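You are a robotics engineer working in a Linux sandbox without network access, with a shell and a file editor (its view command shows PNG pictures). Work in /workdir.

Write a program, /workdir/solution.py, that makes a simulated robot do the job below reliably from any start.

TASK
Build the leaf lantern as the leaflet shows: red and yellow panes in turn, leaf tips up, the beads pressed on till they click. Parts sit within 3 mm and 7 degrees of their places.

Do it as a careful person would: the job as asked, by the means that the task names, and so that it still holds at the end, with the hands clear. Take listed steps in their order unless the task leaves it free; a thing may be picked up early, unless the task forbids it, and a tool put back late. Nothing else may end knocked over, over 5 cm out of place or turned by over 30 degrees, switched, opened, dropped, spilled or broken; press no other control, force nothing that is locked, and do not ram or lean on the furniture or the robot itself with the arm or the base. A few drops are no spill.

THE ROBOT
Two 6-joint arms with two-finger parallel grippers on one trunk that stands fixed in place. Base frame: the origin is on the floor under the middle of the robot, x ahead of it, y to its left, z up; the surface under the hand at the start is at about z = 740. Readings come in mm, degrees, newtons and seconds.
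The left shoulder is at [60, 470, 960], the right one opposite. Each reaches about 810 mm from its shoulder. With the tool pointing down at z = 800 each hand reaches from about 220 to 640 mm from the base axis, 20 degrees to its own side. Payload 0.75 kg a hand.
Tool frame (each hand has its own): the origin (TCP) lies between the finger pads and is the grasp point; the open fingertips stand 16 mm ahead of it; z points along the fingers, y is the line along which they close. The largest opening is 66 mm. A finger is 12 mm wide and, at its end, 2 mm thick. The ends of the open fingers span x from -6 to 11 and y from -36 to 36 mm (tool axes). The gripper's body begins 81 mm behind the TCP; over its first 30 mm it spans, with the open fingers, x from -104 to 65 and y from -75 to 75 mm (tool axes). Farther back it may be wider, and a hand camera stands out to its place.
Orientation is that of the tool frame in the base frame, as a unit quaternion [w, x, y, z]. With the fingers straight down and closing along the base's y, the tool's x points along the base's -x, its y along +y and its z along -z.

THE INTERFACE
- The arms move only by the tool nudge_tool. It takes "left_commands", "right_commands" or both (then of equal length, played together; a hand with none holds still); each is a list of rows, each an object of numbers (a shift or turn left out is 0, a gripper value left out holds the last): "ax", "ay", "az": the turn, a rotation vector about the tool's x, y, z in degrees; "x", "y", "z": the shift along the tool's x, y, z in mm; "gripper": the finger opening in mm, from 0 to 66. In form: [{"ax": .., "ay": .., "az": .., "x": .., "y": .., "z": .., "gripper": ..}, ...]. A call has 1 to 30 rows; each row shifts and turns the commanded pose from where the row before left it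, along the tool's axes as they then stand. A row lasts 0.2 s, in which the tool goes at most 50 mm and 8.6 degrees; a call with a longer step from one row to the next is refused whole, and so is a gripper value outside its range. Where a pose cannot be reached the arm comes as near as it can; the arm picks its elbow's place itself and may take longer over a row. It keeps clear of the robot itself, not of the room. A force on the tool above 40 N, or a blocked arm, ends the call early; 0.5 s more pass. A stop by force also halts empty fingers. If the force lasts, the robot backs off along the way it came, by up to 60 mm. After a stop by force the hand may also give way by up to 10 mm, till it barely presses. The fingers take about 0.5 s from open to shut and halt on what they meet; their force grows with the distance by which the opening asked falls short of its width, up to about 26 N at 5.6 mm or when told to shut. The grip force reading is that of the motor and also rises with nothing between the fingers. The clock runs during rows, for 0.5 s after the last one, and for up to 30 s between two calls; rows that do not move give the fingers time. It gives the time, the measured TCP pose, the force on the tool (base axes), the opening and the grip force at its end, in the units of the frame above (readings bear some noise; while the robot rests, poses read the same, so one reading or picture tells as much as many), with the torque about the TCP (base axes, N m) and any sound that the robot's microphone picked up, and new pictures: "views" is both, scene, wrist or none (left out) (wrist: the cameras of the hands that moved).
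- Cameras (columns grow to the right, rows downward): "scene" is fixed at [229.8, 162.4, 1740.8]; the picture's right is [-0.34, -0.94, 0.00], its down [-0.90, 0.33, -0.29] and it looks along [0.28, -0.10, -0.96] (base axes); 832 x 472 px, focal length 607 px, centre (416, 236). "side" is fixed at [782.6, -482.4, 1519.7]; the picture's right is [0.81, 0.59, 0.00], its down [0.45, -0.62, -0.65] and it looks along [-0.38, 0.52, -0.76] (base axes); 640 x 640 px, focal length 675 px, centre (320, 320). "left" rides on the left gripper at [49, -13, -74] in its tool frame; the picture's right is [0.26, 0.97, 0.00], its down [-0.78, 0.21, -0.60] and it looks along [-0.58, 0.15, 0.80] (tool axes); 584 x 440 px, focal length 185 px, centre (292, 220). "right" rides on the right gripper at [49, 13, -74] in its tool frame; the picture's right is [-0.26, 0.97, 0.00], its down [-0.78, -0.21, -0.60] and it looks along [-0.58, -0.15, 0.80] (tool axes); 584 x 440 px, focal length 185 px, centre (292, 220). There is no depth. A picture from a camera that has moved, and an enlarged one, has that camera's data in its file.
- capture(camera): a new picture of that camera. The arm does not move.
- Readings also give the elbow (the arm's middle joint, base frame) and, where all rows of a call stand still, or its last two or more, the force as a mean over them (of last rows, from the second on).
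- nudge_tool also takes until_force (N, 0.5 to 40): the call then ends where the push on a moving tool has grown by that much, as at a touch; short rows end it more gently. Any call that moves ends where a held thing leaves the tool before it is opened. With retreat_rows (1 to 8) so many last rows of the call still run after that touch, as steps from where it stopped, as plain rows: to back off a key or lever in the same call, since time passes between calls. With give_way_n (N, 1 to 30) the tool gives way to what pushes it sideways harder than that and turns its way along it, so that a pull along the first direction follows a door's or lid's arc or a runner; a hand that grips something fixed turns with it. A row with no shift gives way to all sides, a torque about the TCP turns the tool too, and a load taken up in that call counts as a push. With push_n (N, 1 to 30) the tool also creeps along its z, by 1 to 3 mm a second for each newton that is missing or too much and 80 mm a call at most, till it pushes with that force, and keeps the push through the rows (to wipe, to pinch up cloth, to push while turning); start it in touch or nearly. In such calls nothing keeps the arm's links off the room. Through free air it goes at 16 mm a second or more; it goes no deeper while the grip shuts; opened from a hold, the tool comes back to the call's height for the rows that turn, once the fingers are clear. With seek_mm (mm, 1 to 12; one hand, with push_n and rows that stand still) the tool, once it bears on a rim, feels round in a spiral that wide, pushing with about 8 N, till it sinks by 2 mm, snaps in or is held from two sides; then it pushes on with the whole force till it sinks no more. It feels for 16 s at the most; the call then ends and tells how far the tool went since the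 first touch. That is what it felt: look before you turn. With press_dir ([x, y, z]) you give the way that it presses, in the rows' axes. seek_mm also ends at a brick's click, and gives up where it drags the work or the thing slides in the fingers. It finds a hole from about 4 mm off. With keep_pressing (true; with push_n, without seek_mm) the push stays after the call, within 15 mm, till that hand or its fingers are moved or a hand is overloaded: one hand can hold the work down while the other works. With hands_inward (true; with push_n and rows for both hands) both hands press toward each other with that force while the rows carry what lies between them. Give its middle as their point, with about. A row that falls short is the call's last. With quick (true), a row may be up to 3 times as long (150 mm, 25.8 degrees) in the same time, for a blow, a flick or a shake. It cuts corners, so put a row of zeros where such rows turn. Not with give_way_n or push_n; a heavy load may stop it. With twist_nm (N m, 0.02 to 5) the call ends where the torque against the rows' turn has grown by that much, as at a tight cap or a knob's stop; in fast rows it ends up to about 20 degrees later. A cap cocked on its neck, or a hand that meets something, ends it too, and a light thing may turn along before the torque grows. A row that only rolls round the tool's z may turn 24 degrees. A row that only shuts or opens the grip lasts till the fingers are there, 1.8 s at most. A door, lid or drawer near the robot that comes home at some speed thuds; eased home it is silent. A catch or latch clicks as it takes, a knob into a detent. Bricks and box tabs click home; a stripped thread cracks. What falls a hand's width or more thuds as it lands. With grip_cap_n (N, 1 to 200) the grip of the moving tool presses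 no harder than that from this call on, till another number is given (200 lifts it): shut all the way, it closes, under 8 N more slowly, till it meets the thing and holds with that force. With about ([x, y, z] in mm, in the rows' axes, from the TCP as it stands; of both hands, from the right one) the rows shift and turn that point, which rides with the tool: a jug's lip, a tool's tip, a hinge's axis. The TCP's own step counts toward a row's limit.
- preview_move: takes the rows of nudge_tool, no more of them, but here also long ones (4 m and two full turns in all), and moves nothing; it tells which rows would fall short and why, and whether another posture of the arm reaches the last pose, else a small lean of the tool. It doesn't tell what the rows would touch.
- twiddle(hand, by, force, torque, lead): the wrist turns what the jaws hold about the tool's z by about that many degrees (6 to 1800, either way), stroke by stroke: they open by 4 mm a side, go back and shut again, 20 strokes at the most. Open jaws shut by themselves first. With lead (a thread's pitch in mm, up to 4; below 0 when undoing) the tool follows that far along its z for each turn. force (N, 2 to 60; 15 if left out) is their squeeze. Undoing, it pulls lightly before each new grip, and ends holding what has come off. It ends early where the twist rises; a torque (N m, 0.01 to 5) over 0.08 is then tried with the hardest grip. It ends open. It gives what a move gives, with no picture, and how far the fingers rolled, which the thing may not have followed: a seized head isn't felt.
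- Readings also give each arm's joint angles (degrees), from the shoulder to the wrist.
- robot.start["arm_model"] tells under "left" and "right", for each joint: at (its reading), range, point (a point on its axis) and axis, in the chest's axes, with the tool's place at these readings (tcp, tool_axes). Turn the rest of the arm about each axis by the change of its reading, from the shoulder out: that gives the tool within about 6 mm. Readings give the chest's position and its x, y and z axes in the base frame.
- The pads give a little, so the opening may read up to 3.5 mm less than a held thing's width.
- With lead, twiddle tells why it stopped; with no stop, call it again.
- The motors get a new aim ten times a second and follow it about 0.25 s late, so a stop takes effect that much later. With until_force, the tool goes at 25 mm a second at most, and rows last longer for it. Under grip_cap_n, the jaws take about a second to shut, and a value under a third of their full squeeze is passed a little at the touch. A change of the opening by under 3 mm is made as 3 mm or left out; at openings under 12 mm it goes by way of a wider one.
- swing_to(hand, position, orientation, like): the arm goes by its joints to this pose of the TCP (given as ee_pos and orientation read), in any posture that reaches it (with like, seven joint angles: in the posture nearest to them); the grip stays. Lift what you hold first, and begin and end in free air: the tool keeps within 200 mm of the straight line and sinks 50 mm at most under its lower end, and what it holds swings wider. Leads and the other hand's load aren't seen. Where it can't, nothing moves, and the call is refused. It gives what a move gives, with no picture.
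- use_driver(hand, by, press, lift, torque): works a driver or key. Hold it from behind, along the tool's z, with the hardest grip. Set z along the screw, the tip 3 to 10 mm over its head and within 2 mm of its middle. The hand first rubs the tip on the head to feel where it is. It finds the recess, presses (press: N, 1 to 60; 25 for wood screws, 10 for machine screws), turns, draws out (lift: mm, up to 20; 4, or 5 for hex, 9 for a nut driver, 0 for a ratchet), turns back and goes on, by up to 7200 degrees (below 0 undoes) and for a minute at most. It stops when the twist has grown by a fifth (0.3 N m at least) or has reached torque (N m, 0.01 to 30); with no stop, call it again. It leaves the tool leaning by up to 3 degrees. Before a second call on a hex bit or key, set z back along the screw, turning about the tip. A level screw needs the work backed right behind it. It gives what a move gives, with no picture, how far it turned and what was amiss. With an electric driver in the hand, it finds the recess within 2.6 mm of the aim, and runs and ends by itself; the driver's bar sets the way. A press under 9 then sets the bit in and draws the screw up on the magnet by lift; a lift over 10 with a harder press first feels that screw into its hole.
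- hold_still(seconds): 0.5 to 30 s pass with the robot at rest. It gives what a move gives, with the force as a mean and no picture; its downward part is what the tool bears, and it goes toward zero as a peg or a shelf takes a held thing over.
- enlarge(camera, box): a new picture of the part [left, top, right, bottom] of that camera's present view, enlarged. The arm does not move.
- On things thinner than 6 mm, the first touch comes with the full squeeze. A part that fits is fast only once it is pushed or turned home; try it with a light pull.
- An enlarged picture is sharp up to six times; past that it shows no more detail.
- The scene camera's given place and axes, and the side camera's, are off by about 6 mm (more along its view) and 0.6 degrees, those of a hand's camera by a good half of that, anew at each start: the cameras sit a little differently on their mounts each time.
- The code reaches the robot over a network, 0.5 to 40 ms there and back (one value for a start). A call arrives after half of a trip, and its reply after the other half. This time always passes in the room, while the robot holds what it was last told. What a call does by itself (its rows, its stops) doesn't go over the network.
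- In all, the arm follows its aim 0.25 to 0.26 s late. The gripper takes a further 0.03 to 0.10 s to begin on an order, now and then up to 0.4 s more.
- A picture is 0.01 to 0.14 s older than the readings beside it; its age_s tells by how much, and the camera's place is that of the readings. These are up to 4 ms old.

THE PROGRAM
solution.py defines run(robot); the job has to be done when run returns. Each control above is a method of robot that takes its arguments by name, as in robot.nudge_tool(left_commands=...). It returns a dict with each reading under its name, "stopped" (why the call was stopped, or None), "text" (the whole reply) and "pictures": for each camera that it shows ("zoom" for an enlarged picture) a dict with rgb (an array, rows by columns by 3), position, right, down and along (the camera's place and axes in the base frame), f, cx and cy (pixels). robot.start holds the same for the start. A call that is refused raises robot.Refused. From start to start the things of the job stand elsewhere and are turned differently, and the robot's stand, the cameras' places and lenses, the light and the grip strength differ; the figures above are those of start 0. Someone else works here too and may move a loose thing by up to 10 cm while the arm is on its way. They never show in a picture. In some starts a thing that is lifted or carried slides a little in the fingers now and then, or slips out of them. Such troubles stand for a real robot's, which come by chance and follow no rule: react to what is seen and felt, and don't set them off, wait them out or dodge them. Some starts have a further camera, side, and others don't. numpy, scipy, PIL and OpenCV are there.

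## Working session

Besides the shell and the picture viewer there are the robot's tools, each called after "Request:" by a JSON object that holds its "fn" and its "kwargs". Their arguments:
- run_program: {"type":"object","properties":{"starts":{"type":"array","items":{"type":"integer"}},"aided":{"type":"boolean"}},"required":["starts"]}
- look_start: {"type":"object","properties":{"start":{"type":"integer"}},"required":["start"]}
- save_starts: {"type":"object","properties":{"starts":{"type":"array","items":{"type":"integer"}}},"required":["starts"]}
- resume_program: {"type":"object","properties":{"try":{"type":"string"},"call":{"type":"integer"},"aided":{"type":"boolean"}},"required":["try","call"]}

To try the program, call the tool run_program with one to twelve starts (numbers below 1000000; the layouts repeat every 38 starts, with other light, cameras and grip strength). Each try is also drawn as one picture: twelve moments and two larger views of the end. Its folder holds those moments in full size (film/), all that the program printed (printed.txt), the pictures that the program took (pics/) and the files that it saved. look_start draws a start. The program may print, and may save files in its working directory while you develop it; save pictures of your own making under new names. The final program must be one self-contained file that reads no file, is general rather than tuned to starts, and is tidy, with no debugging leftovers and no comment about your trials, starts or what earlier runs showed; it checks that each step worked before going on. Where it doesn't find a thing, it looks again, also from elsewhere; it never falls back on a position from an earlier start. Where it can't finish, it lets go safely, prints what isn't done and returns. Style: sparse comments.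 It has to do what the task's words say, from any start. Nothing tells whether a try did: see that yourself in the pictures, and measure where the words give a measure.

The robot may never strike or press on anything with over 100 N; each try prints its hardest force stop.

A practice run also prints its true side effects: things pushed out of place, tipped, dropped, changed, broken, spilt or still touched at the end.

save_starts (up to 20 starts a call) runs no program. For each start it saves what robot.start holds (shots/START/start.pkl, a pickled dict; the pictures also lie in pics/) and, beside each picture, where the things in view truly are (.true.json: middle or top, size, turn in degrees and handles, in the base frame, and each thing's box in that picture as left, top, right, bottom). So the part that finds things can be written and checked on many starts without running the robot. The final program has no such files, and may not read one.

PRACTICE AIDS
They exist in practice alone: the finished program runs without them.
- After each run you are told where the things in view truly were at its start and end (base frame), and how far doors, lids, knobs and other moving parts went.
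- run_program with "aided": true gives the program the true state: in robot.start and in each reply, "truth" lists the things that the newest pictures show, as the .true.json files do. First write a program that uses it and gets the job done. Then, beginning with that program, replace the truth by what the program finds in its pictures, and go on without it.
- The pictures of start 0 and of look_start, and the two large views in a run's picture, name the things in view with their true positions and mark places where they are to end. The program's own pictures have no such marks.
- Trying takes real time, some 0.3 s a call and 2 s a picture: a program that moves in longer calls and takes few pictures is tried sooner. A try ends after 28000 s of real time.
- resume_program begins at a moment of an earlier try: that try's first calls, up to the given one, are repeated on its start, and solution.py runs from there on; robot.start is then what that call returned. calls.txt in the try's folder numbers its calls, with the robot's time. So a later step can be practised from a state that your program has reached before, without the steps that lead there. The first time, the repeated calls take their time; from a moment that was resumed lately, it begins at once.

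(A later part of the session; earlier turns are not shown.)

View /workdir/runs/002_start0/film.png

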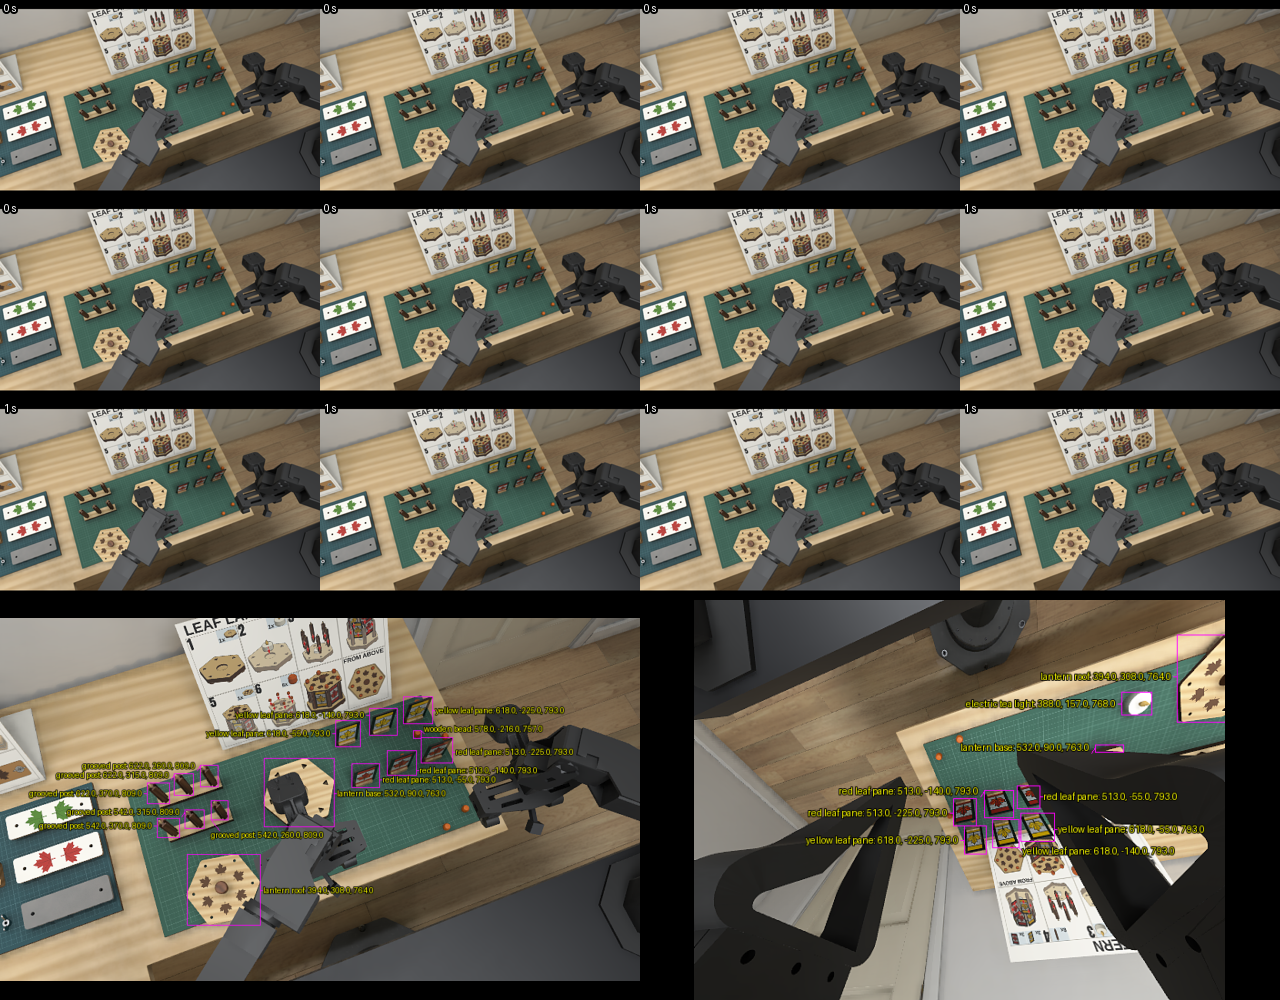

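View /workdir/runs/002_start0/pics/001_zoom.png

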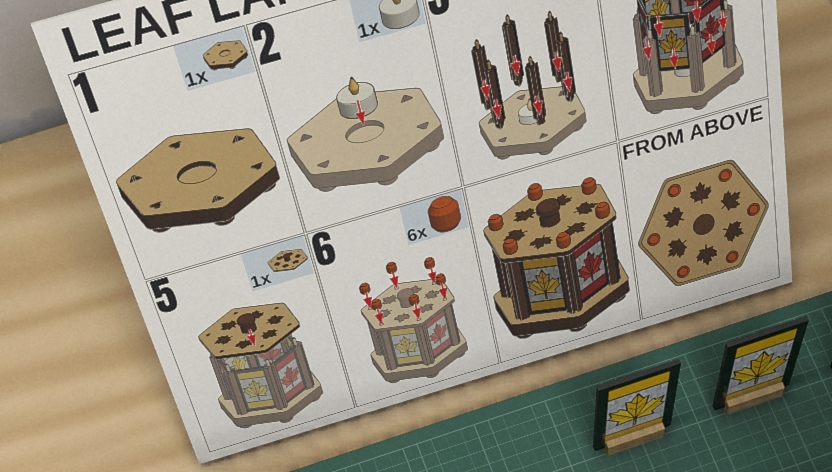

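View /workdir/runs/002_start0/pics/006_zoom.png

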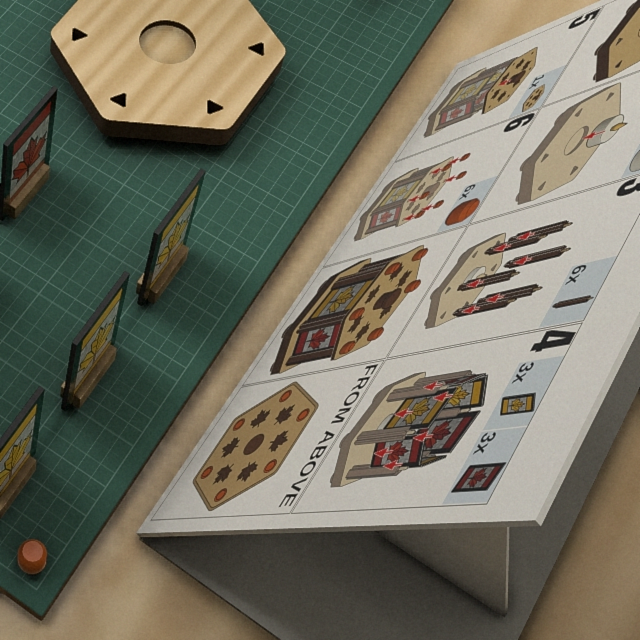

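View /workdir/runs/002_start0/pics/007_zoom.png

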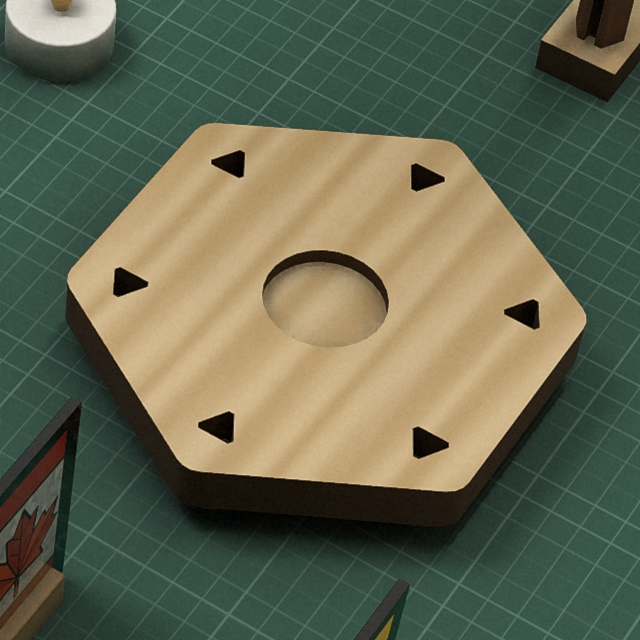

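View /workdir/runs/002_start0/pics/008_zoom.png

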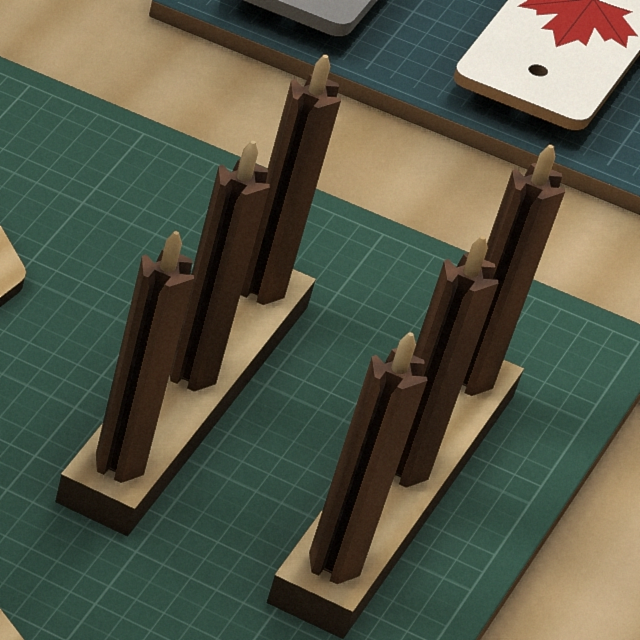

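View /workdir/runs/002_start0/pics/009_zoom.png

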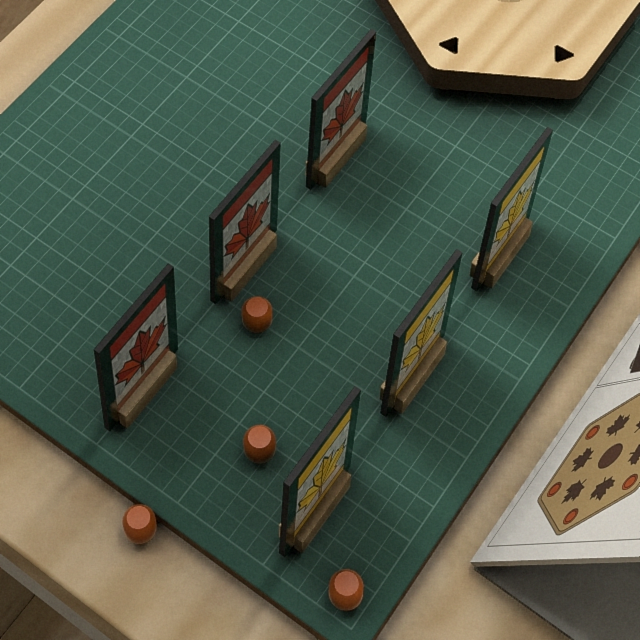

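View /workdir/runs/002_start0/pics/010_zoom.png

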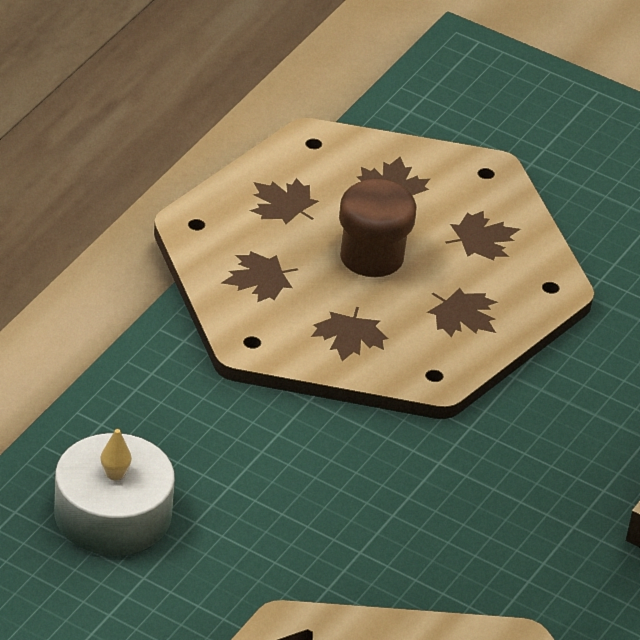

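```bash
cd /workdir; cat > summ.py <<'EOF'
import pickle, json, glob, numpy as np, sys
from PIL import Image
for s in range(20):
    st=pickle.load(open(f'shots/{s}/start.pkl','rb'))
    things={}
    for f in glob.glob(f'shots/{s}/pics/*.true.json'):
        for t in json.load(open(f))['things']:
            things[(t['name'],tuple(t['centre']))]=t
    print('== start',s,list(st['pictures']), {k:(round(v['f']),v['rgb'].shape[:2],np.round(v['position']).tolist()) for k,v in st['pictures'].items() if k in('scene','side')}, st['left_ee_pos'],st['right_ee_pos'], st['chest position'])
    names=sorted(set(k[0] for k in things))
    for n in names:
        print('   ',n,[ (tuple(int(c) for c in t['centre']),int(t['yaw'])) for k,t in things.items() if k[0]==n], [t['size'] for k,t in things.items() if k[0]==n][0])
EOF
python3 summ.py; python3 -c "
from PIL import Image
for part in range(2):
    im=Image.new('RGB',(832*2,472*3))
    for i in range(6):
        im.paste(Image.open(f'shots/{i+1+part*6}/pics/000_scene.png'),((i%2)*832,(i//2)*472))
    im.save(f'pics/m{part}.png')
"
```

```text
== start 0 ['scene', 'right', 'left', 'side'] {'scene': (607, (472, 832), [230.0, 162.0, 1741.0]), 'side': (675, (640, 640), [783.0, -482.0, 1520.0])} [329.8, 129.0, 1026.5] [310.4, -170.7, 1057.9] [0.0, -0.1, 960.0]
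    electric tea light [((388, 157, 768), -38)] [38.0, 38.0, 38.0]
    grooved post [((542, 370, 809), -90), ((542, 315, 809), -90), ((542, 260, 809), -90), ((622, 370, 809), -90), ((622, 315, 809), -90), ((622, 260, 809), -90)] [16.0, 18.0, 118.0]
    lantern base [((532, 90, 763), -90)] [162.0, 140.0, 29.0]
    lantern roof [((394, 308, 764), 81)] [154.0, 133.0, 31.0]
    red leaf pane [((513, -55, 793), -90), ((513, -140, 793), -90), ((513, -225, 793), -90)] [54.0, 3.0, 88.0]
    wooden bead [((578, -216, 757), 69)] [16.0, 16.0, 16.0]
    yellow leaf pane [((618, -55, 793), -90), ((618, -140, 793), -90), ((618, -225, 793), -90)] [54.0, 3.0, 88.0]
== start 1 ['scene', 'right', 'left', 'side'] {'scene': (614, (472, 832), [222.0, 118.0, 1751.0]), 'side': (678, (640, 640), [256.0, 752.0, 1384.0])} [335.8, 112.5, 1024.6] [361.3, -210.8, 1031.7] [0.0, 0.1, 959.9]
    electric tea light [((317, 52, 768), -166)] [38.0, 38.0, 38.0]
    grooved post [((492, 370, 809), -90), ((492, 315, 809), -90), ((492, 260, 809), -90), ((572, 370, 809), -90), ((572, 315, 809), -90), ((572, 260, 809), -90)] [16.0, 18.0, 118.0]
    lantern base [((482, 90, 763), -90)] [162.0, 140.0, 29.0]
    lantern roof [((377, 310, 764), -90)] [154.0, 133.0, 31.0]
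    red leaf pane [((463, -55, 793), -90), ((463, -140, 793), -90), ((463, -225, 793), -90)] [54.0, 3.0, 88.0]
    wooden bead [((329, -224, 757), 134)] [16.0, 16.0, 16.0]
    yellow leaf pane [((568, -55, 793), -90), ((568, -140, 793), -90), ((568, -225, 793), -90)] [54.0, 3.0, 88.0]
== start 2 ['scene', 'right', 'left', 'side'] {'scene': (603, (472, 832), [213.0, 157.0, 1784.0]), 'side': (879, (640, 640), [750.0, -519.0, 1928.0])} [373.3, 188.5, 1024.8] [379.1, -176.8, 1005.9] [0.1, 0.1, 960.1]
    electric tea light [((350, 74, 768), -34)] [38.0, 38.0, 38.0]
    grooved post [((492, 420, 809), -90), ((492, 365, 809), -90), ((492, 310, 809), -90), ((572, 420, 809), -90), ((572, 365, 809), -90), ((572, 310, 809), -90)] [16.0, 18.0, 118.0]
    lantern base [((482, 140, 763), -90)] [162.0, 140.0, 29.0]
    lantern roof [((377, 360, 764), -90)] [154.0, 133.0, 31.0]
    red leaf pane [((463, -5, 793), -90), ((463, -90, 793), -90), ((463, -175, 793), -90)] [54.0, 3.0, 88.0]
    wooden bead [((495, -73, 757), -22)] [16.0, 16.0, 16.0]
    yellow leaf pane [((568, -5, 793), -90), ((568, -90, 793), -90), ((568, -175, 793), -90)] [54.0, 3.0, 88.0]
== start 3 ['scene', 'right', 'left', 'side'] {'scene': (648, (472, 832), [210.0, -33.0, 1782.0]), 'side': (690, (640, 640), [182.0, 707.0, 1348.0])} [350.1, 56.2, 1003.8] [389.1, -372.8, 1040.4] [-0.0, 0.0, 960.0]
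    electric tea light [((344, -68, 768), 165)] [38.0, 38.0, 38.0]
    grooved post [((492, 270, 809), -90), ((492, 215, 809), -90), ((492, 160, 809), -90), ((572, 270, 809), -90), ((572, 215, 809), -90), ((572, 160, 809), -90)] [16.0, 18.0, 118.0]
    lantern base [((482, -10, 763), -90)] [162.0, 140.0, 29.0]
    lantern roof [((368, 236, 764), -25)] [154.0, 133.0, 31.0]
    red leaf pane [((463, -155, 793), -90), ((463, -240, 793), -90), ((463, -325, 793), -90)] [54.0, 3.0, 88.0]
    wooden bead [((300, -259, 757), 163)] [16.0, 16.0, 16.0]
    yellow leaf pane [((568, -155, 793), -90), ((568, -240, 793), -90), ((568, -325, 793), -90)] [54.0, 3.0, 88.0]
== start 4 ['scene', 'right', 'left', 'side'] {'scene': (617, (472, 832), [140.0, -776.0, 1227.0]), 'side': (879, (640, 640), [-1072.0, 1225.0, 1972.0])} [343.8, 85.1, 973.3] [429.5, -285.7, 1014.8] [0.2, 0.1, 960.0]
    electric tea light [((312, 194, 768), -86)] [38.0, 38.0, 38.0]
    grooved post [((492, 370, 809), -90), ((492, 315, 809), -90), ((492, 260, 809), -90), ((572, 370, 809), -90), ((572, 315, 809), -90), ((572, 260, 809), -90)] [16.0, 18.0, 118.0]
    lantern base [((482, 90, 763), -90)] [162.0, 140.0, 29.0]
    lantern roof [((377, 310, 764), -90)] [154.0, 133.0, 31.0]
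    red leaf pane [((463, -55, 793), -90), ((463, -140, 793), -90), ((463, -225, 793), -90)] [54.0, 3.0, 88.0]
    wooden bead [((358, -69, 757), 126)] [16.0, 16.0, 16.0]
    yellow leaf pane [((568, -55, 793), -90), ((568, -140, 793), -90), ((568, -225, 793), -90)] [54.0, 3.0, 88.0]
== start 5 ['scene', 'right', 'left', 'side'] {'scene': (575, (472, 832), [223.0, 50.0, 1739.0]), 'side': (676, (640, 640), [508.0, -719.0, 1410.0])} [353.1, 26.1, 971.8] [350.6, -273.7, 1040.6] [-0.2, 0.2, 959.9]
    electric tea light [((315, -27, 768), -148)] [38.0, 38.0, 38.0]
    grooved post [((492, 270, 809), -90), ((492, 215, 809), -90), ((492, 160, 809), -90), ((572, 270, 809), -90), ((572, 215, 809), -90), ((572, 160, 809), -90)] [16.0, 18.0, 118.0]
    lantern base [((482, -10, 763), -90)] [162.0, 140.0, 29.0]
    lantern roof [((377, 210, 764), -90)] [154.0, 133.0, 31.0]
    red leaf pane [((463, -155, 793), -90), ((463, -240, 793), -90), ((463, -325, 793), -90)] [54.0, 3.0, 88.0]
    wooden bead [((311, -324, 757), -146)] [16.0, 16.0, 16.0]
    yellow leaf pane [((568, -155, 793), -90), ((568, -240, 793), -90), ((568, -325, 793), -90)] [54.0, 3.0, 88.0]
== start 6 ['scene', 'right', 'left', 'side'] {'scene': (628, (472, 832), [221.0, 148.0, 1766.0]), 'side': (674, (640, 640), [108.0, 752.0, 1424.0])} [327.0, 134.7, 1050.4] [321.4, -149.1, 1050.9] [-0.0, -0.0, 960.0]
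    electric tea light [((341, 106, 768), 147)] [38.0, 38.0, 38.0]
    grooved post [((492, 420, 809), -90), ((492, 365, 809), -90), ((492, 310, 809), -90), ((572, 420, 809), -90), ((572, 365, 809), -90), ((572, 310, 809), -90)] [16.0, 18.0, 118.0]
    lantern base [((482, 140, 763), -90)] [162.0, 140.0, 29.0]
    lantern roof [((334, 361, 764), -69)] [154.0, 133.0, 31.0]
    red leaf pane [((463, -5, 793), -90), ((463, -90, 793), -90), ((463, -175, 793), -90)] [54.0, 3.0, 88.0]
    wooden bead [((378, -163, 757), 67)] [16.0, 16.0, 16.0]
    yellow leaf pane [((568, -5, 793), -90), ((568, -90, 793), -90), ((568, -175, 793), -90)] [54.0, 3.0, 88.0]
== start 7 ['scene', 'right', 'left', 'side'] {'scene': (519, (472, 832), [202.0, 301.0, 1740.0]), 'side': (645, (640, 640), [616.0, -503.0, 1547.0])} [331.6, 123.7, 1015.1] [367.6, -200.3, 1000.5] [0.0, -0.0, 960.0]
    electric tea light [((341, 177, 768), -138)] [38.0, 38.0, 38.0]
    grooved post [((492, 370, 809), -90), ((492, 315, 809), -90), ((492, 260, 809), -90), ((572, 370, 809), -90), ((572, 315, 809), -90), ((572, 260, 809), -90)] [16.0, 18.0, 118.0]
    lantern base [((482, 90, 763), -90)] [162.0, 140.0, 29.0]
    lantern roof [((330, 343, 764), -89)] [154.0, 133.0, 31.0]
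    red leaf pane [((463, -55, 793), -90), ((463, -140, 793), -90), ((463, -225, 793), -90)] [54.0, 3.0, 88.0]
    wooden bead [((323, -315, 748), 18)] [16.0, 16.0, 16.0]
    yellow leaf pane [((568, -55, 793), -90), ((568, -140, 793), -90), ((568, -225, 793), -90)] [54.0, 3.0, 88.0]
== start 8 ['scene', 'right', 'left', 'side'] {'scene': (648, (472, 832), [239.0, -41.0, 1783.0]), 'side': (648, (640, 640), [240.0, -638.0, 1553.0])} [352.2, 38.4, 1003.1] [350.3, -315.4, 998.7] [-0.2, -0.3, 960.1]
    electric tea light [((388, -106, 768), -16)] [38.0, 38.0, 38.0]
    grooved post [((542, 270, 809), -90), ((542, 215, 809), -90), ((542, 160, 809), -90), ((622, 270, 809), -90), ((622, 215, 809), -90), ((622, 160, 809), -90)] [16.0, 18.0, 118.0]
    lantern base [((532, -10, 763), -90)] [162.0, 140.0, 29.0]
    lantern roof [((397, 226, 764), -18)] [154.0, 133.0, 31.0]
    red leaf pane [((513, -155, 793), -90), ((513, -240, 793), -90), ((513, -325, 793), -90)] [54.0, 3.0, 88.0]
    wooden bead [((589, -228, 757), 91)] [16.0, 16.0, 16.0]
    yellow leaf pane [((618, -155, 793), -90), ((618, -240, 793), -90), ((618, -325, 793), -90)] [54.0, 3.0, 88.0]
== start 9 ['scene', 'right', 'left', 'side'] {'scene': (606, (472, 832), [563.0, -20.0, 1764.0]), 'side': (879, (640, 640), [55.0, -797.0, 1778.0])} [344.3, 82.4, 1025.6] [346.0, -234.7, 1011.7] [-0.2, -0.1, 960.0]
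    electric tea light [((282, 116, 768), 119)] [38.0, 38.0, 38.0]
    grooved post [((442, 320, 809), -90), ((442, 265, 809), -90), ((442, 210, 809), -90), ((522, 320, 809), -90), ((522, 265, 809), -90), ((522, 210, 809), -90)] [16.0, 18.0, 118.0]
    lantern base [((432, 40, 763), -90)] [162.0, 140.0, 29.0]
    lantern roof [((327, 260, 764), -90)] [154.0, 133.0, 31.0]
    red leaf pane [((413, -105, 793), -90), ((413, -190, 793), -90), ((413, -275, 793), -90)] [54.0, 3.0, 88.0]
    wooden bead [((457, -169, 757), -44)] [16.0, 16.0, 16.0]
    yellow leaf pane [((518, -105, 793), -90), ((518, -190, 793), -90), ((518, -275, 793), -90)] [54.0, 3.0, 88.0]
== start 10 ['scene', 'right', 'left', 'side'] {'scene': (516, (472, 832), [250.0, 78.0, 1780.0]), 'side': (753, (640, 640), [589.0, 764.0, 1403.0])} [318.5, 154.4, 1062.8] [392.9, -141.6, 972.6] [-0.0, 0.0, 959.9]
    electric tea light [((315, 89, 768), 75)] [38.0, 38.0, 38.0]
    grooved post [((492, 420, 809), -90), ((492, 365, 809), -90), ((492, 310, 809), -90), ((572, 420, 809), -90), ((572, 365, 809), -90), ((572, 310, 809), -90)] [16.0, 18.0, 118.0]
    lantern base [((482, 140, 763), -90)] [162.0, 140.0, 29.0]
    lantern roof [((391, 358, 764), -90)] [154.0, 133.0, 31.0]
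    red leaf pane [((463, -5, 793), -90), ((463, -90, 793), -90), ((463, -175, 793), -90)] [54.0, 3.0, 88.0]
    wooden bead [((303, -21, 757), 45)] [16.0, 16.0, 16.0]
    yellow leaf pane [((568, -5, 793), -90), ((568, -90, 793), -90), ((568, -175, 793), -90)] [54.0, 3.0, 88.0]
== start 11 ['scene', 'right', 'left', 'side'] {'scene': (623, (472, 832), [194.0, 19.0, 1708.0]), 'side': (656, (640, 640), [457.0, -542.0, 1489.0])} [326.7, 137.0, 1016.9] [310.1, -171.5, 1092.6] [-0.1, 0.0, 959.9]
    electric tea light [((313, 61, 768), -109)] [38.0, 38.0, 38.0]
    grooved post [((492, 370, 809), -90), ((492, 315, 809), -90), ((492, 260, 809), -90), ((572, 370, 809), -90), ((572, 315, 809), -90), ((572, 260, 809), -90)] [16.0, 18.0, 118.0]
    lantern base [((482, 90, 763), -90)] [162.0, 140.0, 29.0]
    lantern roof [((337, 263, 764), 177)] [154.0, 133.0, 31.0]
    red leaf pane [((463, -55, 793), -90), ((463, -140, 793), -90), ((463, -225, 793), -90)] [54.0, 3.0, 88.0]
    wooden bead [((259, -150, 748), -15)] [16.0, 16.0, 16.0]
    yellow leaf pane [((568, -55, 793), -90), ((568, -140, 793), -90), ((568, -225, 793), -90)] [54.0, 3.0, 88.0]
== start 12 ['scene', 'right', 'left', 'side'] {'scene': (568, (472, 832), [177.0, 7.0, 1787.0]), 'side': (659, (640, 640), [66.0, 725.0, 1353.0])} [285.7, 53.2, 1049.4] [378.4, -273.8, 1084.8] [-0.0, -0.2, 960.0]
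    electric tea light [((290, 133, 768), 29)] [38.0, 38.0, 38.0]
    grooved post [((442, 320, 809), -90), ((442, 265, 809), -90), ((442, 210, 809), -90), ((522, 320, 809), -90), ((522, 265, 809), -90), ((522, 210, 809), -90)] [16.0, 18.0, 118.0]
    lantern base [((432, 40, 763), -90)] [162.0, 140.0, 29.0]
    lantern roof [((292, 280, 764), 47)] [154.0, 133.0, 31.0]
    red leaf pane [((413, -105, 793), -90), ((413, -190, 793), -90), ((413, -275, 793), -90)] [54.0, 3.0, 88.0]
    wooden bead [((548, -230, 757), -147)] [16.0, 16.0, 16.0]
    yellow leaf pane [((518, -105, 793), -90), ((518, -190, 793), -90), ((518, -275, 793), -90)] [54.0, 3.0, 88.0]
== start 13 ['scene', 'right', 'left', 'side'] {'scene': (648, (472, 832), [587.0, -1046.0, 1559.0]), 'side': (879, (640, 640), [63.0, -1170.0, 1162.0])} [346.3, 72.5, 1003.8] [358.5, -335.3, 1013.3] [-0.0, -0.2, 960.0]
    electric tea light [((302, -106, 768), -17)] [38.0, 38.0, 38.0]
    grooved post [((442, 270, 809), -90), ((442, 215, 809), -90), ((442, 160, 809), -90), ((522, 270, 809), -90), ((522, 215, 809), -90), ((522, 160, 809), -90)] [16.0, 18.0, 118.0]
    lantern base [((432, -10, 763), -90)] [162.0, 140.0, 29.0]
    lantern roof [((284, 185, 764), -121)] [154.0, 133.0, 31.0]
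    red leaf pane [((413, -155, 793), -90), ((413, -240, 793), -90), ((413, -325, 793), -90)] [54.0, 3.0, 88.0]
    wooden bead [((548, -314, 757), -11)] [16.0, 16.0, 16.0]
    yellow leaf pane [((518, -155, 793), -90), ((518, -240, 793), -90), ((518, -325, 793), -90)] [54.0, 3.0, 88.0]
== start 14 ['scene', 'right', 'left', 'side'] {'scene': (595, (472, 832), [133.0, 292.0, 1836.0]), 'side': (638, (640, 640), [224.0, -513.0, 1552.0])} [352.7, 681.4, 960.5] [263.6, -120.1, 1073.6] [-0.2, -0.0, 960.0]
    electric tea light [((386, -16, 768), 79)] [38.0, 38.0, 38.0]
    grooved post [((542, 320, 809), -90), ((542, 265, 809), -90), ((542, 210, 809), -90), ((622, 320, 809), -90), ((622, 265, 809), -90), ((622, 210, 809), -90)] [16.0, 18.0, 118.0]
    lantern base [((532, 40, 763), -90)] [162.0, 140.0, 29.0]
    lantern roof [((402, 268, 764), 35)] [154.0, 133.0, 31.0]
    red leaf pane [((513, -105, 793), -90), ((513, -190, 793), -90), ((513, -275, 793), -90)] [54.0, 3.0, 88.0]
    wooden bead [((375, -282, 757), -17)] [16.0, 16.0, 16.0]
    yellow leaf pane [((618, -105, 793), -90), ((618, -190, 793), -90), ((618, -275, 793), -90)] [54.0, 3.0, 88.0]
== start 15 ['scene', 'right', 'left', 'side'] {'scene': (532, (472, 832), [577.0, 163.0, 1763.0]), 'side': (784, (640, 640), [99.0, 767.0, 1392.0])} [356.5, 218.5, 1023.7] [392.5, -142.6, 973.0] [0.1, 0.0, 959.9]
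    electric tea light [((334, 115, 768), 98)] [38.0, 38.0, 38.0]
    grooved post [((492, 470, 809), -90), ((492, 415, 809), -90), ((492, 360, 809), -90), ((572, 470, 809), -90), ((572, 415, 809), -90), ((572, 360, 809), -90)] [16.0, 18.0, 118.0]
    lantern base [((482, 190, 763), -90)] [162.0, 140.0, 29.0]
    lantern roof [((377, 410, 764), -90)] [154.0, 133.0, 31.0]
    red leaf pane [((463, 45, 793), -90), ((463, -40, 793), -90), ((463, -125, 793), -90)] [54.0, 3.0, 88.0]
    wooden bead [((430, -130, 757), 82)] [16.0, 16.0, 16.0]
    yellow leaf pane [((568, 45, 793), -90), ((568, -40, 793), -90), ((568, -125, 793), -90)] [54.0, 3.0, 88.0]
== start 16 ['scene', 'right', 'left', 'side'] {'scene': (588, (472, 832), [216.0, 131.0, 1716.0]), 'side': (656, (640, 640), [606.0, -676.0, 1418.0])} [341.6, 94.1, 1019.9] [412.4, -245.1, 1031.1] [-0.0, 0.1, 959.9]
    electric tea light [((547, 163, 768), -98)] [38.0, 38.0, 38.0]
    grooved post [((542, 320, 809), -90), ((542, 265, 809), -90), ((542, 210, 809), -90), ((622, 320, 809), -90), ((622, 265, 809), -90), ((622, 210, 809), -90)] [16.0, 18.0, 118.0]
    lantern base [((532, 40, 763), -90)] [162.0, 140.0, 29.0]
    lantern roof [((427, 260, 764), -90)] [154.0, 133.0, 31.0]
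    red leaf pane [((513, -105, 793), -90), ((513, -190, 793), -90), ((513, -275, 793), -90)] [54.0, 3.0, 88.0]
    wooden bead [((349, -144, 757), 58)] [16.0, 16.0, 16.0]
    yellow leaf pane [((618, -105, 793), -90), ((618, -190, 793), -90), ((618, -275, 793), -90)] [54.0, 3.0, 88.0]
== start 17 ['scene', 'right', 'left', 'side'] {'scene': (607, (472, 832), [152.0, 196.0, 1748.0]), 'side': (668, (640, 640), [771.0, -634.0, 1391.0])} [386.7, 159.1, 973.3] [372.3, -190.6, 1021.7] [-0.1, 0.2, 960.0]
    electric tea light [((316, 47, 768), -154)] [38.0, 38.0, 38.0]
    grooved post [((492, 370, 809), -90), ((492, 315, 809), -90), ((492, 260, 809), -90), ((572, 370, 809), -90), ((572, 315, 809), -90), ((572, 260, 809), -90)] [16.0, 18.0, 118.0]
    lantern base [((482, 90, 763), -90)] [162.0, 140.0, 29.0]
    lantern roof [((356, 304, 764), -149)] [154.0, 133.0, 31.0]
    red leaf pane [((463, -55, 793), -90), ((463, -140, 793), -90), ((463, -225, 793), -90)] [54.0, 3.0, 88.0]
    wooden bead [((604, -226, 757), 164)] [16.0, 16.0, 16.0]
    yellow leaf pane [((568, -55, 793), -90), ((568, -140, 793), -90), ((568, -225, 793), -90)] [54.0, 3.0, 88.0]
== start 18 ['scene', 'right', 'left', 'side'] {'scene': (638, (472, 832), [239.0, -21.0, 1780.0]), 'side': (701, (640, 640), [726.0, -403.0, 1618.0])} [345.8, 75.9, 1006.9] [423.0, -332.0, 1064.8] [-0.0, 0.0, 959.9]
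    electric tea light [((326, 3, 768), -76)] [38.0, 38.0, 38.0]
    grooved post [((492, 320, 809), -90), ((492, 265, 809), -90), ((492, 210, 809), -90), ((572, 320, 809), -90), ((572, 265, 809), -90), ((572, 210, 809), -90)] [16.0, 18.0, 118.0]
    lantern base [((482, 40, 763), -90)] [162.0, 140.0, 29.0]
    lantern roof [((367, 291, 764), 83)] [154.0, 133.0, 31.0]
    red leaf pane [((463, -105, 793), -90), ((463, -190, 793), -90), ((463, -275, 793), -90)] [54.0, 3.0, 88.0]
    wooden bead [((513, -158, 757), -166)] [16.0, 16.0, 16.0]
    yellow leaf pane [((568, -105, 793), -90), ((568, -190, 793), -90), ((568, -275, 793), -90)] [54.0, 3.0, 88.0]
== start 19 ['scene', 'right', 'left', 'side'] {'scene': (648, (472, 832), [590.0, 43.0, 1792.0]), 'side': (675, (640, 640), [320.0, 774.0, 1405.0])} [281.1, 72.6, 1050.7] [366.6, -201.3, 1022.9] [0.0, 0.2, 959.9]
    electric tea light [((354, 34, 768), 106)] [38.0, 38.0, 38.0]
    grooved post [((492, 370, 809), -90), ((492, 315, 809), -90), ((492, 260, 809), -90), ((572, 370, 809), -90), ((572, 315, 809), -90), ((572, 260, 809), -90)] [16.0, 18.0, 118.0]
    lantern base [((482, 90, 763), -90)] [162.0, 140.0, 29.0]
    lantern roof [((341, 289, 764), -143)] [154.0, 133.0, 31.0]
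    red leaf pane [((463, -55, 793), -90), ((463, -140, 793), -90), ((463, -225, 793), -90)] [54.0, 3.0, 88.0]
    wooden bead [((307, -269, 757), 15)] [16.0, 16.0, 16.0]
    yellow leaf pane [((568, -55, 793), -90), ((568, -140, 793), -90), ((568, -225, 793), -90)] [54.0, 3.0, 88.0]
```

View /workdir/pics/m0.png

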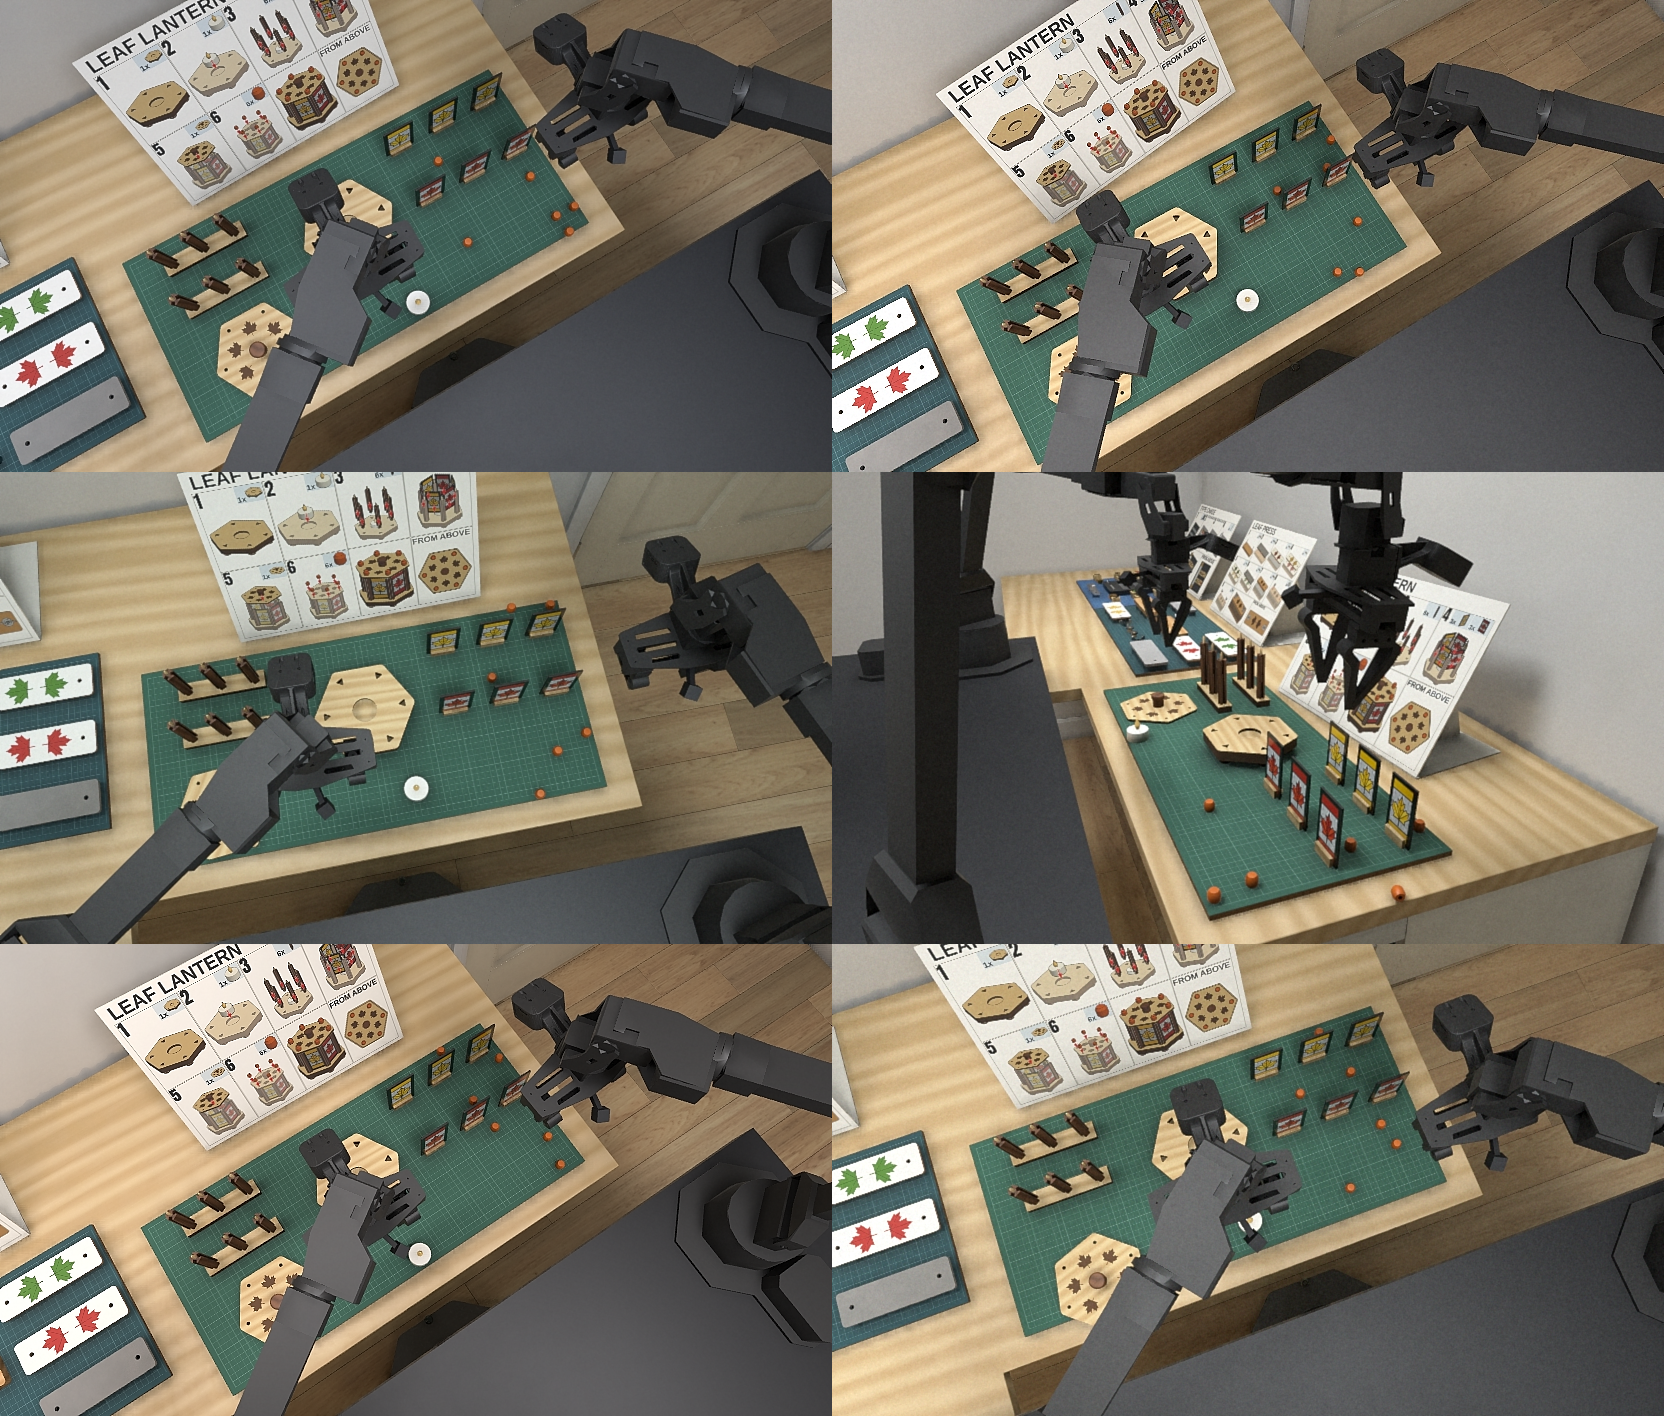

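```bash
cd /workdir; cat > dev.py <<'EOF'
import numpy as np, pickle, time
from scipy.spatial.transform import Rotation as Rot
np.set_printoptions(precision=2, suppress=True, linewidth=170)
def pose(r,h):
    q=r[h+'_orientation']; T=np.eye(4); T[:3,:3]=Rot.from_quat([q[1],q[2],q[3],q[0]]).as_matrix(); T[:3,3]=r[h+'_ee_pos']; return T
def down(p,yaw=0,tilt=0):
    T=np.eye(4); T[:3,:3]=Rot.from_euler('z',yaw,degrees=True).as_matrix()@np.diag([-1.,1,-1])@Rot.from_euler('y',tilt,degrees=True).as_matrix(); T[:3,3]=p; return T
def rows(A,B,step=40,ang=8,n=None):
    d=B[:3,3]-A[:3,3]; rv=Rot.from_matrix(A[:3,:3].T@B[:3,:3]).as_rotvec(degrees=True)
    n=n or max(1,int(np.ceil(max(np.linalg.norm(d)/step,np.linalg.norm(rv)/ang))))
    out=[];R=A[:3,:3]
    for i in range(n):
        s=R.T@d/n
        out.append(dict(x=float(s[0]),y=float(s[1]),z=float(s[2]),ax=float(rv[0]/n),ay=float(rv[1]/n),az=float(rv[2]/n)))
        R=R@Rot.from_rotvec(rv/n,degrees=True).as_matrix()
    return out
def err(A,B):
    return np.r_[B[:3,3]-A[:3,3],Rot.from_matrix(B[:3,:3]@A[:3,:3].T).as_rotvec(degrees=True)]
EOF
cat > solution.py <<'EOF'
import sys; sys.path.insert(0,'/workdir')
from dev import *
def run(robot):
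    import os; print(os.getcwd())
    r=robot.start; h='left'
    cmd=pose(r,h)
    def go(B,**k):
        nonlocal cmd
        t=time.time()
        r=robot.nudge_tool(left_commands=rows(cmd,B),**k); cmd=B
        print('t',r['t'],'err',err(cmd,pose(r,h)),'F',r[h+'_contact_force'],r['stopped'],r['left_joint angles'],'real %.2f'%(time.time()-t))
        return r
    r=go(cmd); print(r['text'])
    for i in range(2): go(cmd)
    r=go(down([480,90,900]),views='wrist'); print(r['text'])
    for i in range(3): go(cmd)
    for ax in range(3):
        print('axis',ax)
        for s in [1,1,1,1,1,1,-1,-1,-1,-1,-1,-1,-1,-1,-1,-1,-1,-1,1,1,1,1,1,1]:
            B=cmd.copy(); B[ax,3]+=s; r=go(B); print('    ',pose(r,h)[:3,3])
    go(down([500,90,840]),views='wrist')
    t=time.time(); r=robot.capture(camera='left'); print(time.time()-t, r.keys())
    t=time.time(); r=robot.enlarge(camera='left',box=[150,50,450,300]); print(time.time()-t)
    print({k:v for k,v in r['pictures']['zoom'].items() if k!='rgb'})
    print(r['truth'])
EOF
```

```text
(no output)
```

Request:
{"fn": "run_program", "kwargs": {"starts": [0], "aided": true}}

```text
start 0: the program ran to its end; ended at 62 s after 82 calls; force stops 0; side effects: none; picture: runs/003_start0/film.png
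truly, at the start (base frame, mm): lantern base middle [532.0, 90.0, 763.0], turned -90.0 degrees; electric tea light middle [388.0, 157.0, 768.0], turned -38.0 degrees; grooved post middle [542.0, 370.0, 809.0], turned -90.0 degrees; grooved post middle [542.0, 315.0, 809.0], turned -90.0 degrees; grooved post middle [542.0, 260.0, 809.0], turned -90.0 degrees; grooved post middle [622.0, 370.0, 809.0], turned -90.0 degrees; grooved post middle [622.0, 315.0, 809.0], turned -90.0 degrees; grooved post middle [622.0, 260.0, 809.0], turned -90.0 degrees; red leaf pane middle [513.0, -55.0, 793.0], turned -90.0 degrees; yellow leaf pane middle [618.0, -55.0, 793.0], turned -90.0 degrees; red leaf pane middle [513.0, -140.0, 793.0], turned -90.0 degrees; yellow leaf pane middle [618.0, -140.0, 793.0], turned -90.0 degrees; red leaf pane middle [513.0, -225.0, 793.0], turned -90.0 degrees; yellow leaf pane middle [618.0, -225.0, 793.0], turned -90.0 degrees; lantern roof middle [394.0, 308.0, 764.0], turned 81.0 degrees; wooden bead middle [578.0, -216.0, 757.0], turned 69.0 degrees
truly, at the end (base frame, mm): lantern base middle [532.0, 90.0, 763.0], turned -90.0 degrees; electric tea light middle [388.0, 157.0, 768.0], turned -38.0 degrees; grooved post middle [542.0, 370.0, 809.0], turned -90.0 degrees; grooved post middle [542.0, 315.0, 809.0], turned -90.0 degrees; grooved post middle [542.0, 260.0, 809.0], turned -90.0 degrees; grooved post middle [622.0, 370.0, 809.0], turned -90.0 degrees; grooved post middle [622.0, 315.0, 809.0], turned -90.0 degrees; grooved post middle [622.0, 260.0, 809.0], turned -90.0 degrees; red leaf pane middle [513.0, -55.0, 793.0], turned -90.0 degrees; yellow leaf pane middle [618.0, -55.0, 793.0], turned -90.0 degrees; red leaf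 pane middle [513.0, -140.0, 793.0], turned -90.0 degrees; yellow leaf pane middle [618.0, -140.0, 793.0], turned -90.0 degrees; red leaf pane middle [513.0, -225.0, 793.0], turned -90.0 degrees; yellow leaf pane middle [618.0, -225.0, 793.0], turned -90.0 degrees; lantern roof middle [394.0, 308.0, 764.0], turned 81.0 degrees; wooden bead middle [578.0, -216.0, 757.0], turned 69.0 degrees
n': array([449. ,  75.2, 916.8]), 'right': array([-0.26,  0.97,  0.  ]), 'down': array([0.78, 0.2 , 0.59]), 'along': array([ 0.57,  0.16, -0.81]), 'f': 326.1, 'cx': 277.9, 'cy': 299.2, 'age_s': 0.041}
[{'name': 'lantern base', 'centre': [532.0, 90.0, 763.0], 'size': [162.0, 140.0, 29.0], 'yaw': -90.0, 'tilt': 0, 'foot_top_z': [749.0, 778.0]}, {'name': 'electric tea light', 'centre': [388.0, 157.0, 768.0], 'size': [38.0, 38.0, 38.0], 'yaw': -38.0, 'tilt': 0, 'foot_top_z': [749.0, 787.0]}, {'name': 'grooved post', 'centre': [542.0, 370.0, 809.0], 'size': [16.0, 18.0, 118.0], 'yaw': -90.0, 'tilt': 0, 'foot_top_z': [750.0, 867.0]}, {'name': 'grooved post', 'centre': [542.0, 315.0, 809.0], 'size': [16.0, 18.0, 118.0], 'yaw': -90.0, 'tilt': 0, 'foot_top_z': [750.0, 867.0]}, {'name': 'grooved post', 'centre': [542.0, 260.0, 809.0], 'size': [16.0, 18.0, 118.0], 'yaw': -90.0, 'tilt': 0, 'foot_top_z': [750.0, 867.0]}, {'name': 'grooved post', 'centre': [622.0, 370.0, 809.0], 'size': [16.0, 18.0, 118.0], 'yaw': -90.0, 'tilt': 0, 'foot_top_z': [750.0, 867.0]}, {'name': 'grooved post', 'centre': [622.0, 315.0, 809.0], 'size': [16.0, 18.0, 118.0], 'yaw': -90.0, 'tilt': 0, 'foot_top_z': [750.0, 867.0]}, {'name': 'grooved post', 'centre': [622.0, 260.0, 809.0], 'size': [16.0, 18.0, 118.0], 'yaw': -90.0, 'tilt': 0, 'foot_top_z': [750.0, 867.0]}, {'name': 'red leaf pane', 'centre': [513.0, -55.0, 793.0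], 'size': [54.0, 3.0, 88.0], 'yaw': -90.0, 'tilt': 2, 'foot_top_z': [749.0, 838.0]}, {'name': 'yellow leaf pane', 'centre': [618.0, -55.0, 793.0], 'size': [54.0, 3.0, 88.0], 'yaw': -90.0, 'tilt': 2, 'foot_top_z': [749.0, 838.0]}, {'name': 'red leaf pane', 'centre': [513.0, -140.0, 793.0], 'size': [54.0, 3.0, 88.0], 'yaw': -90.0, 'tilt': 2, 'foot_top_z': [749.0, 838.0]}, {'name': 'yellow leaf pane', 'centre': [618.0, -140.0, 793.0], 'size': [54.0, 3.0, 88.0], 'yaw': -90.0, 'tilt': 2, 'foot_top_z': [749.0, 838.0]}, {'name': 'red leaf pane', 'centre': [513.0, -225.0, 793.0], 'size': [54.0, 3.0, 88.0], 'yaw': -90.0, 'tilt': 2, 'foot_top_z': [749.0, 838.0]}, {'name': 'yellow leaf pane', 'centre': [618.0, -225.0, 793.0], 'size': [54.0, 3.0, 88.0], 'yaw': -90.0, 'tilt': 2, 'foot_top_z': [749.0, 838.0]}, {'name': 'lantern roof', 'centre': [394.0, 308.0, 764.0], 'size': [154.0, 133.0, 31.0], 'yaw': 81.0, 'tilt': 0, 'foot_top_z': [749.0, 780.0]}, {'name': 'wooden bead', 'centre': [578.0, -216.0, 757.0], 'size': [16.0, 16.0, 16.0], 'yaw': 69.0, 'tilt': 0, 'foot_top_z': [749.0, 765.0]}]
```

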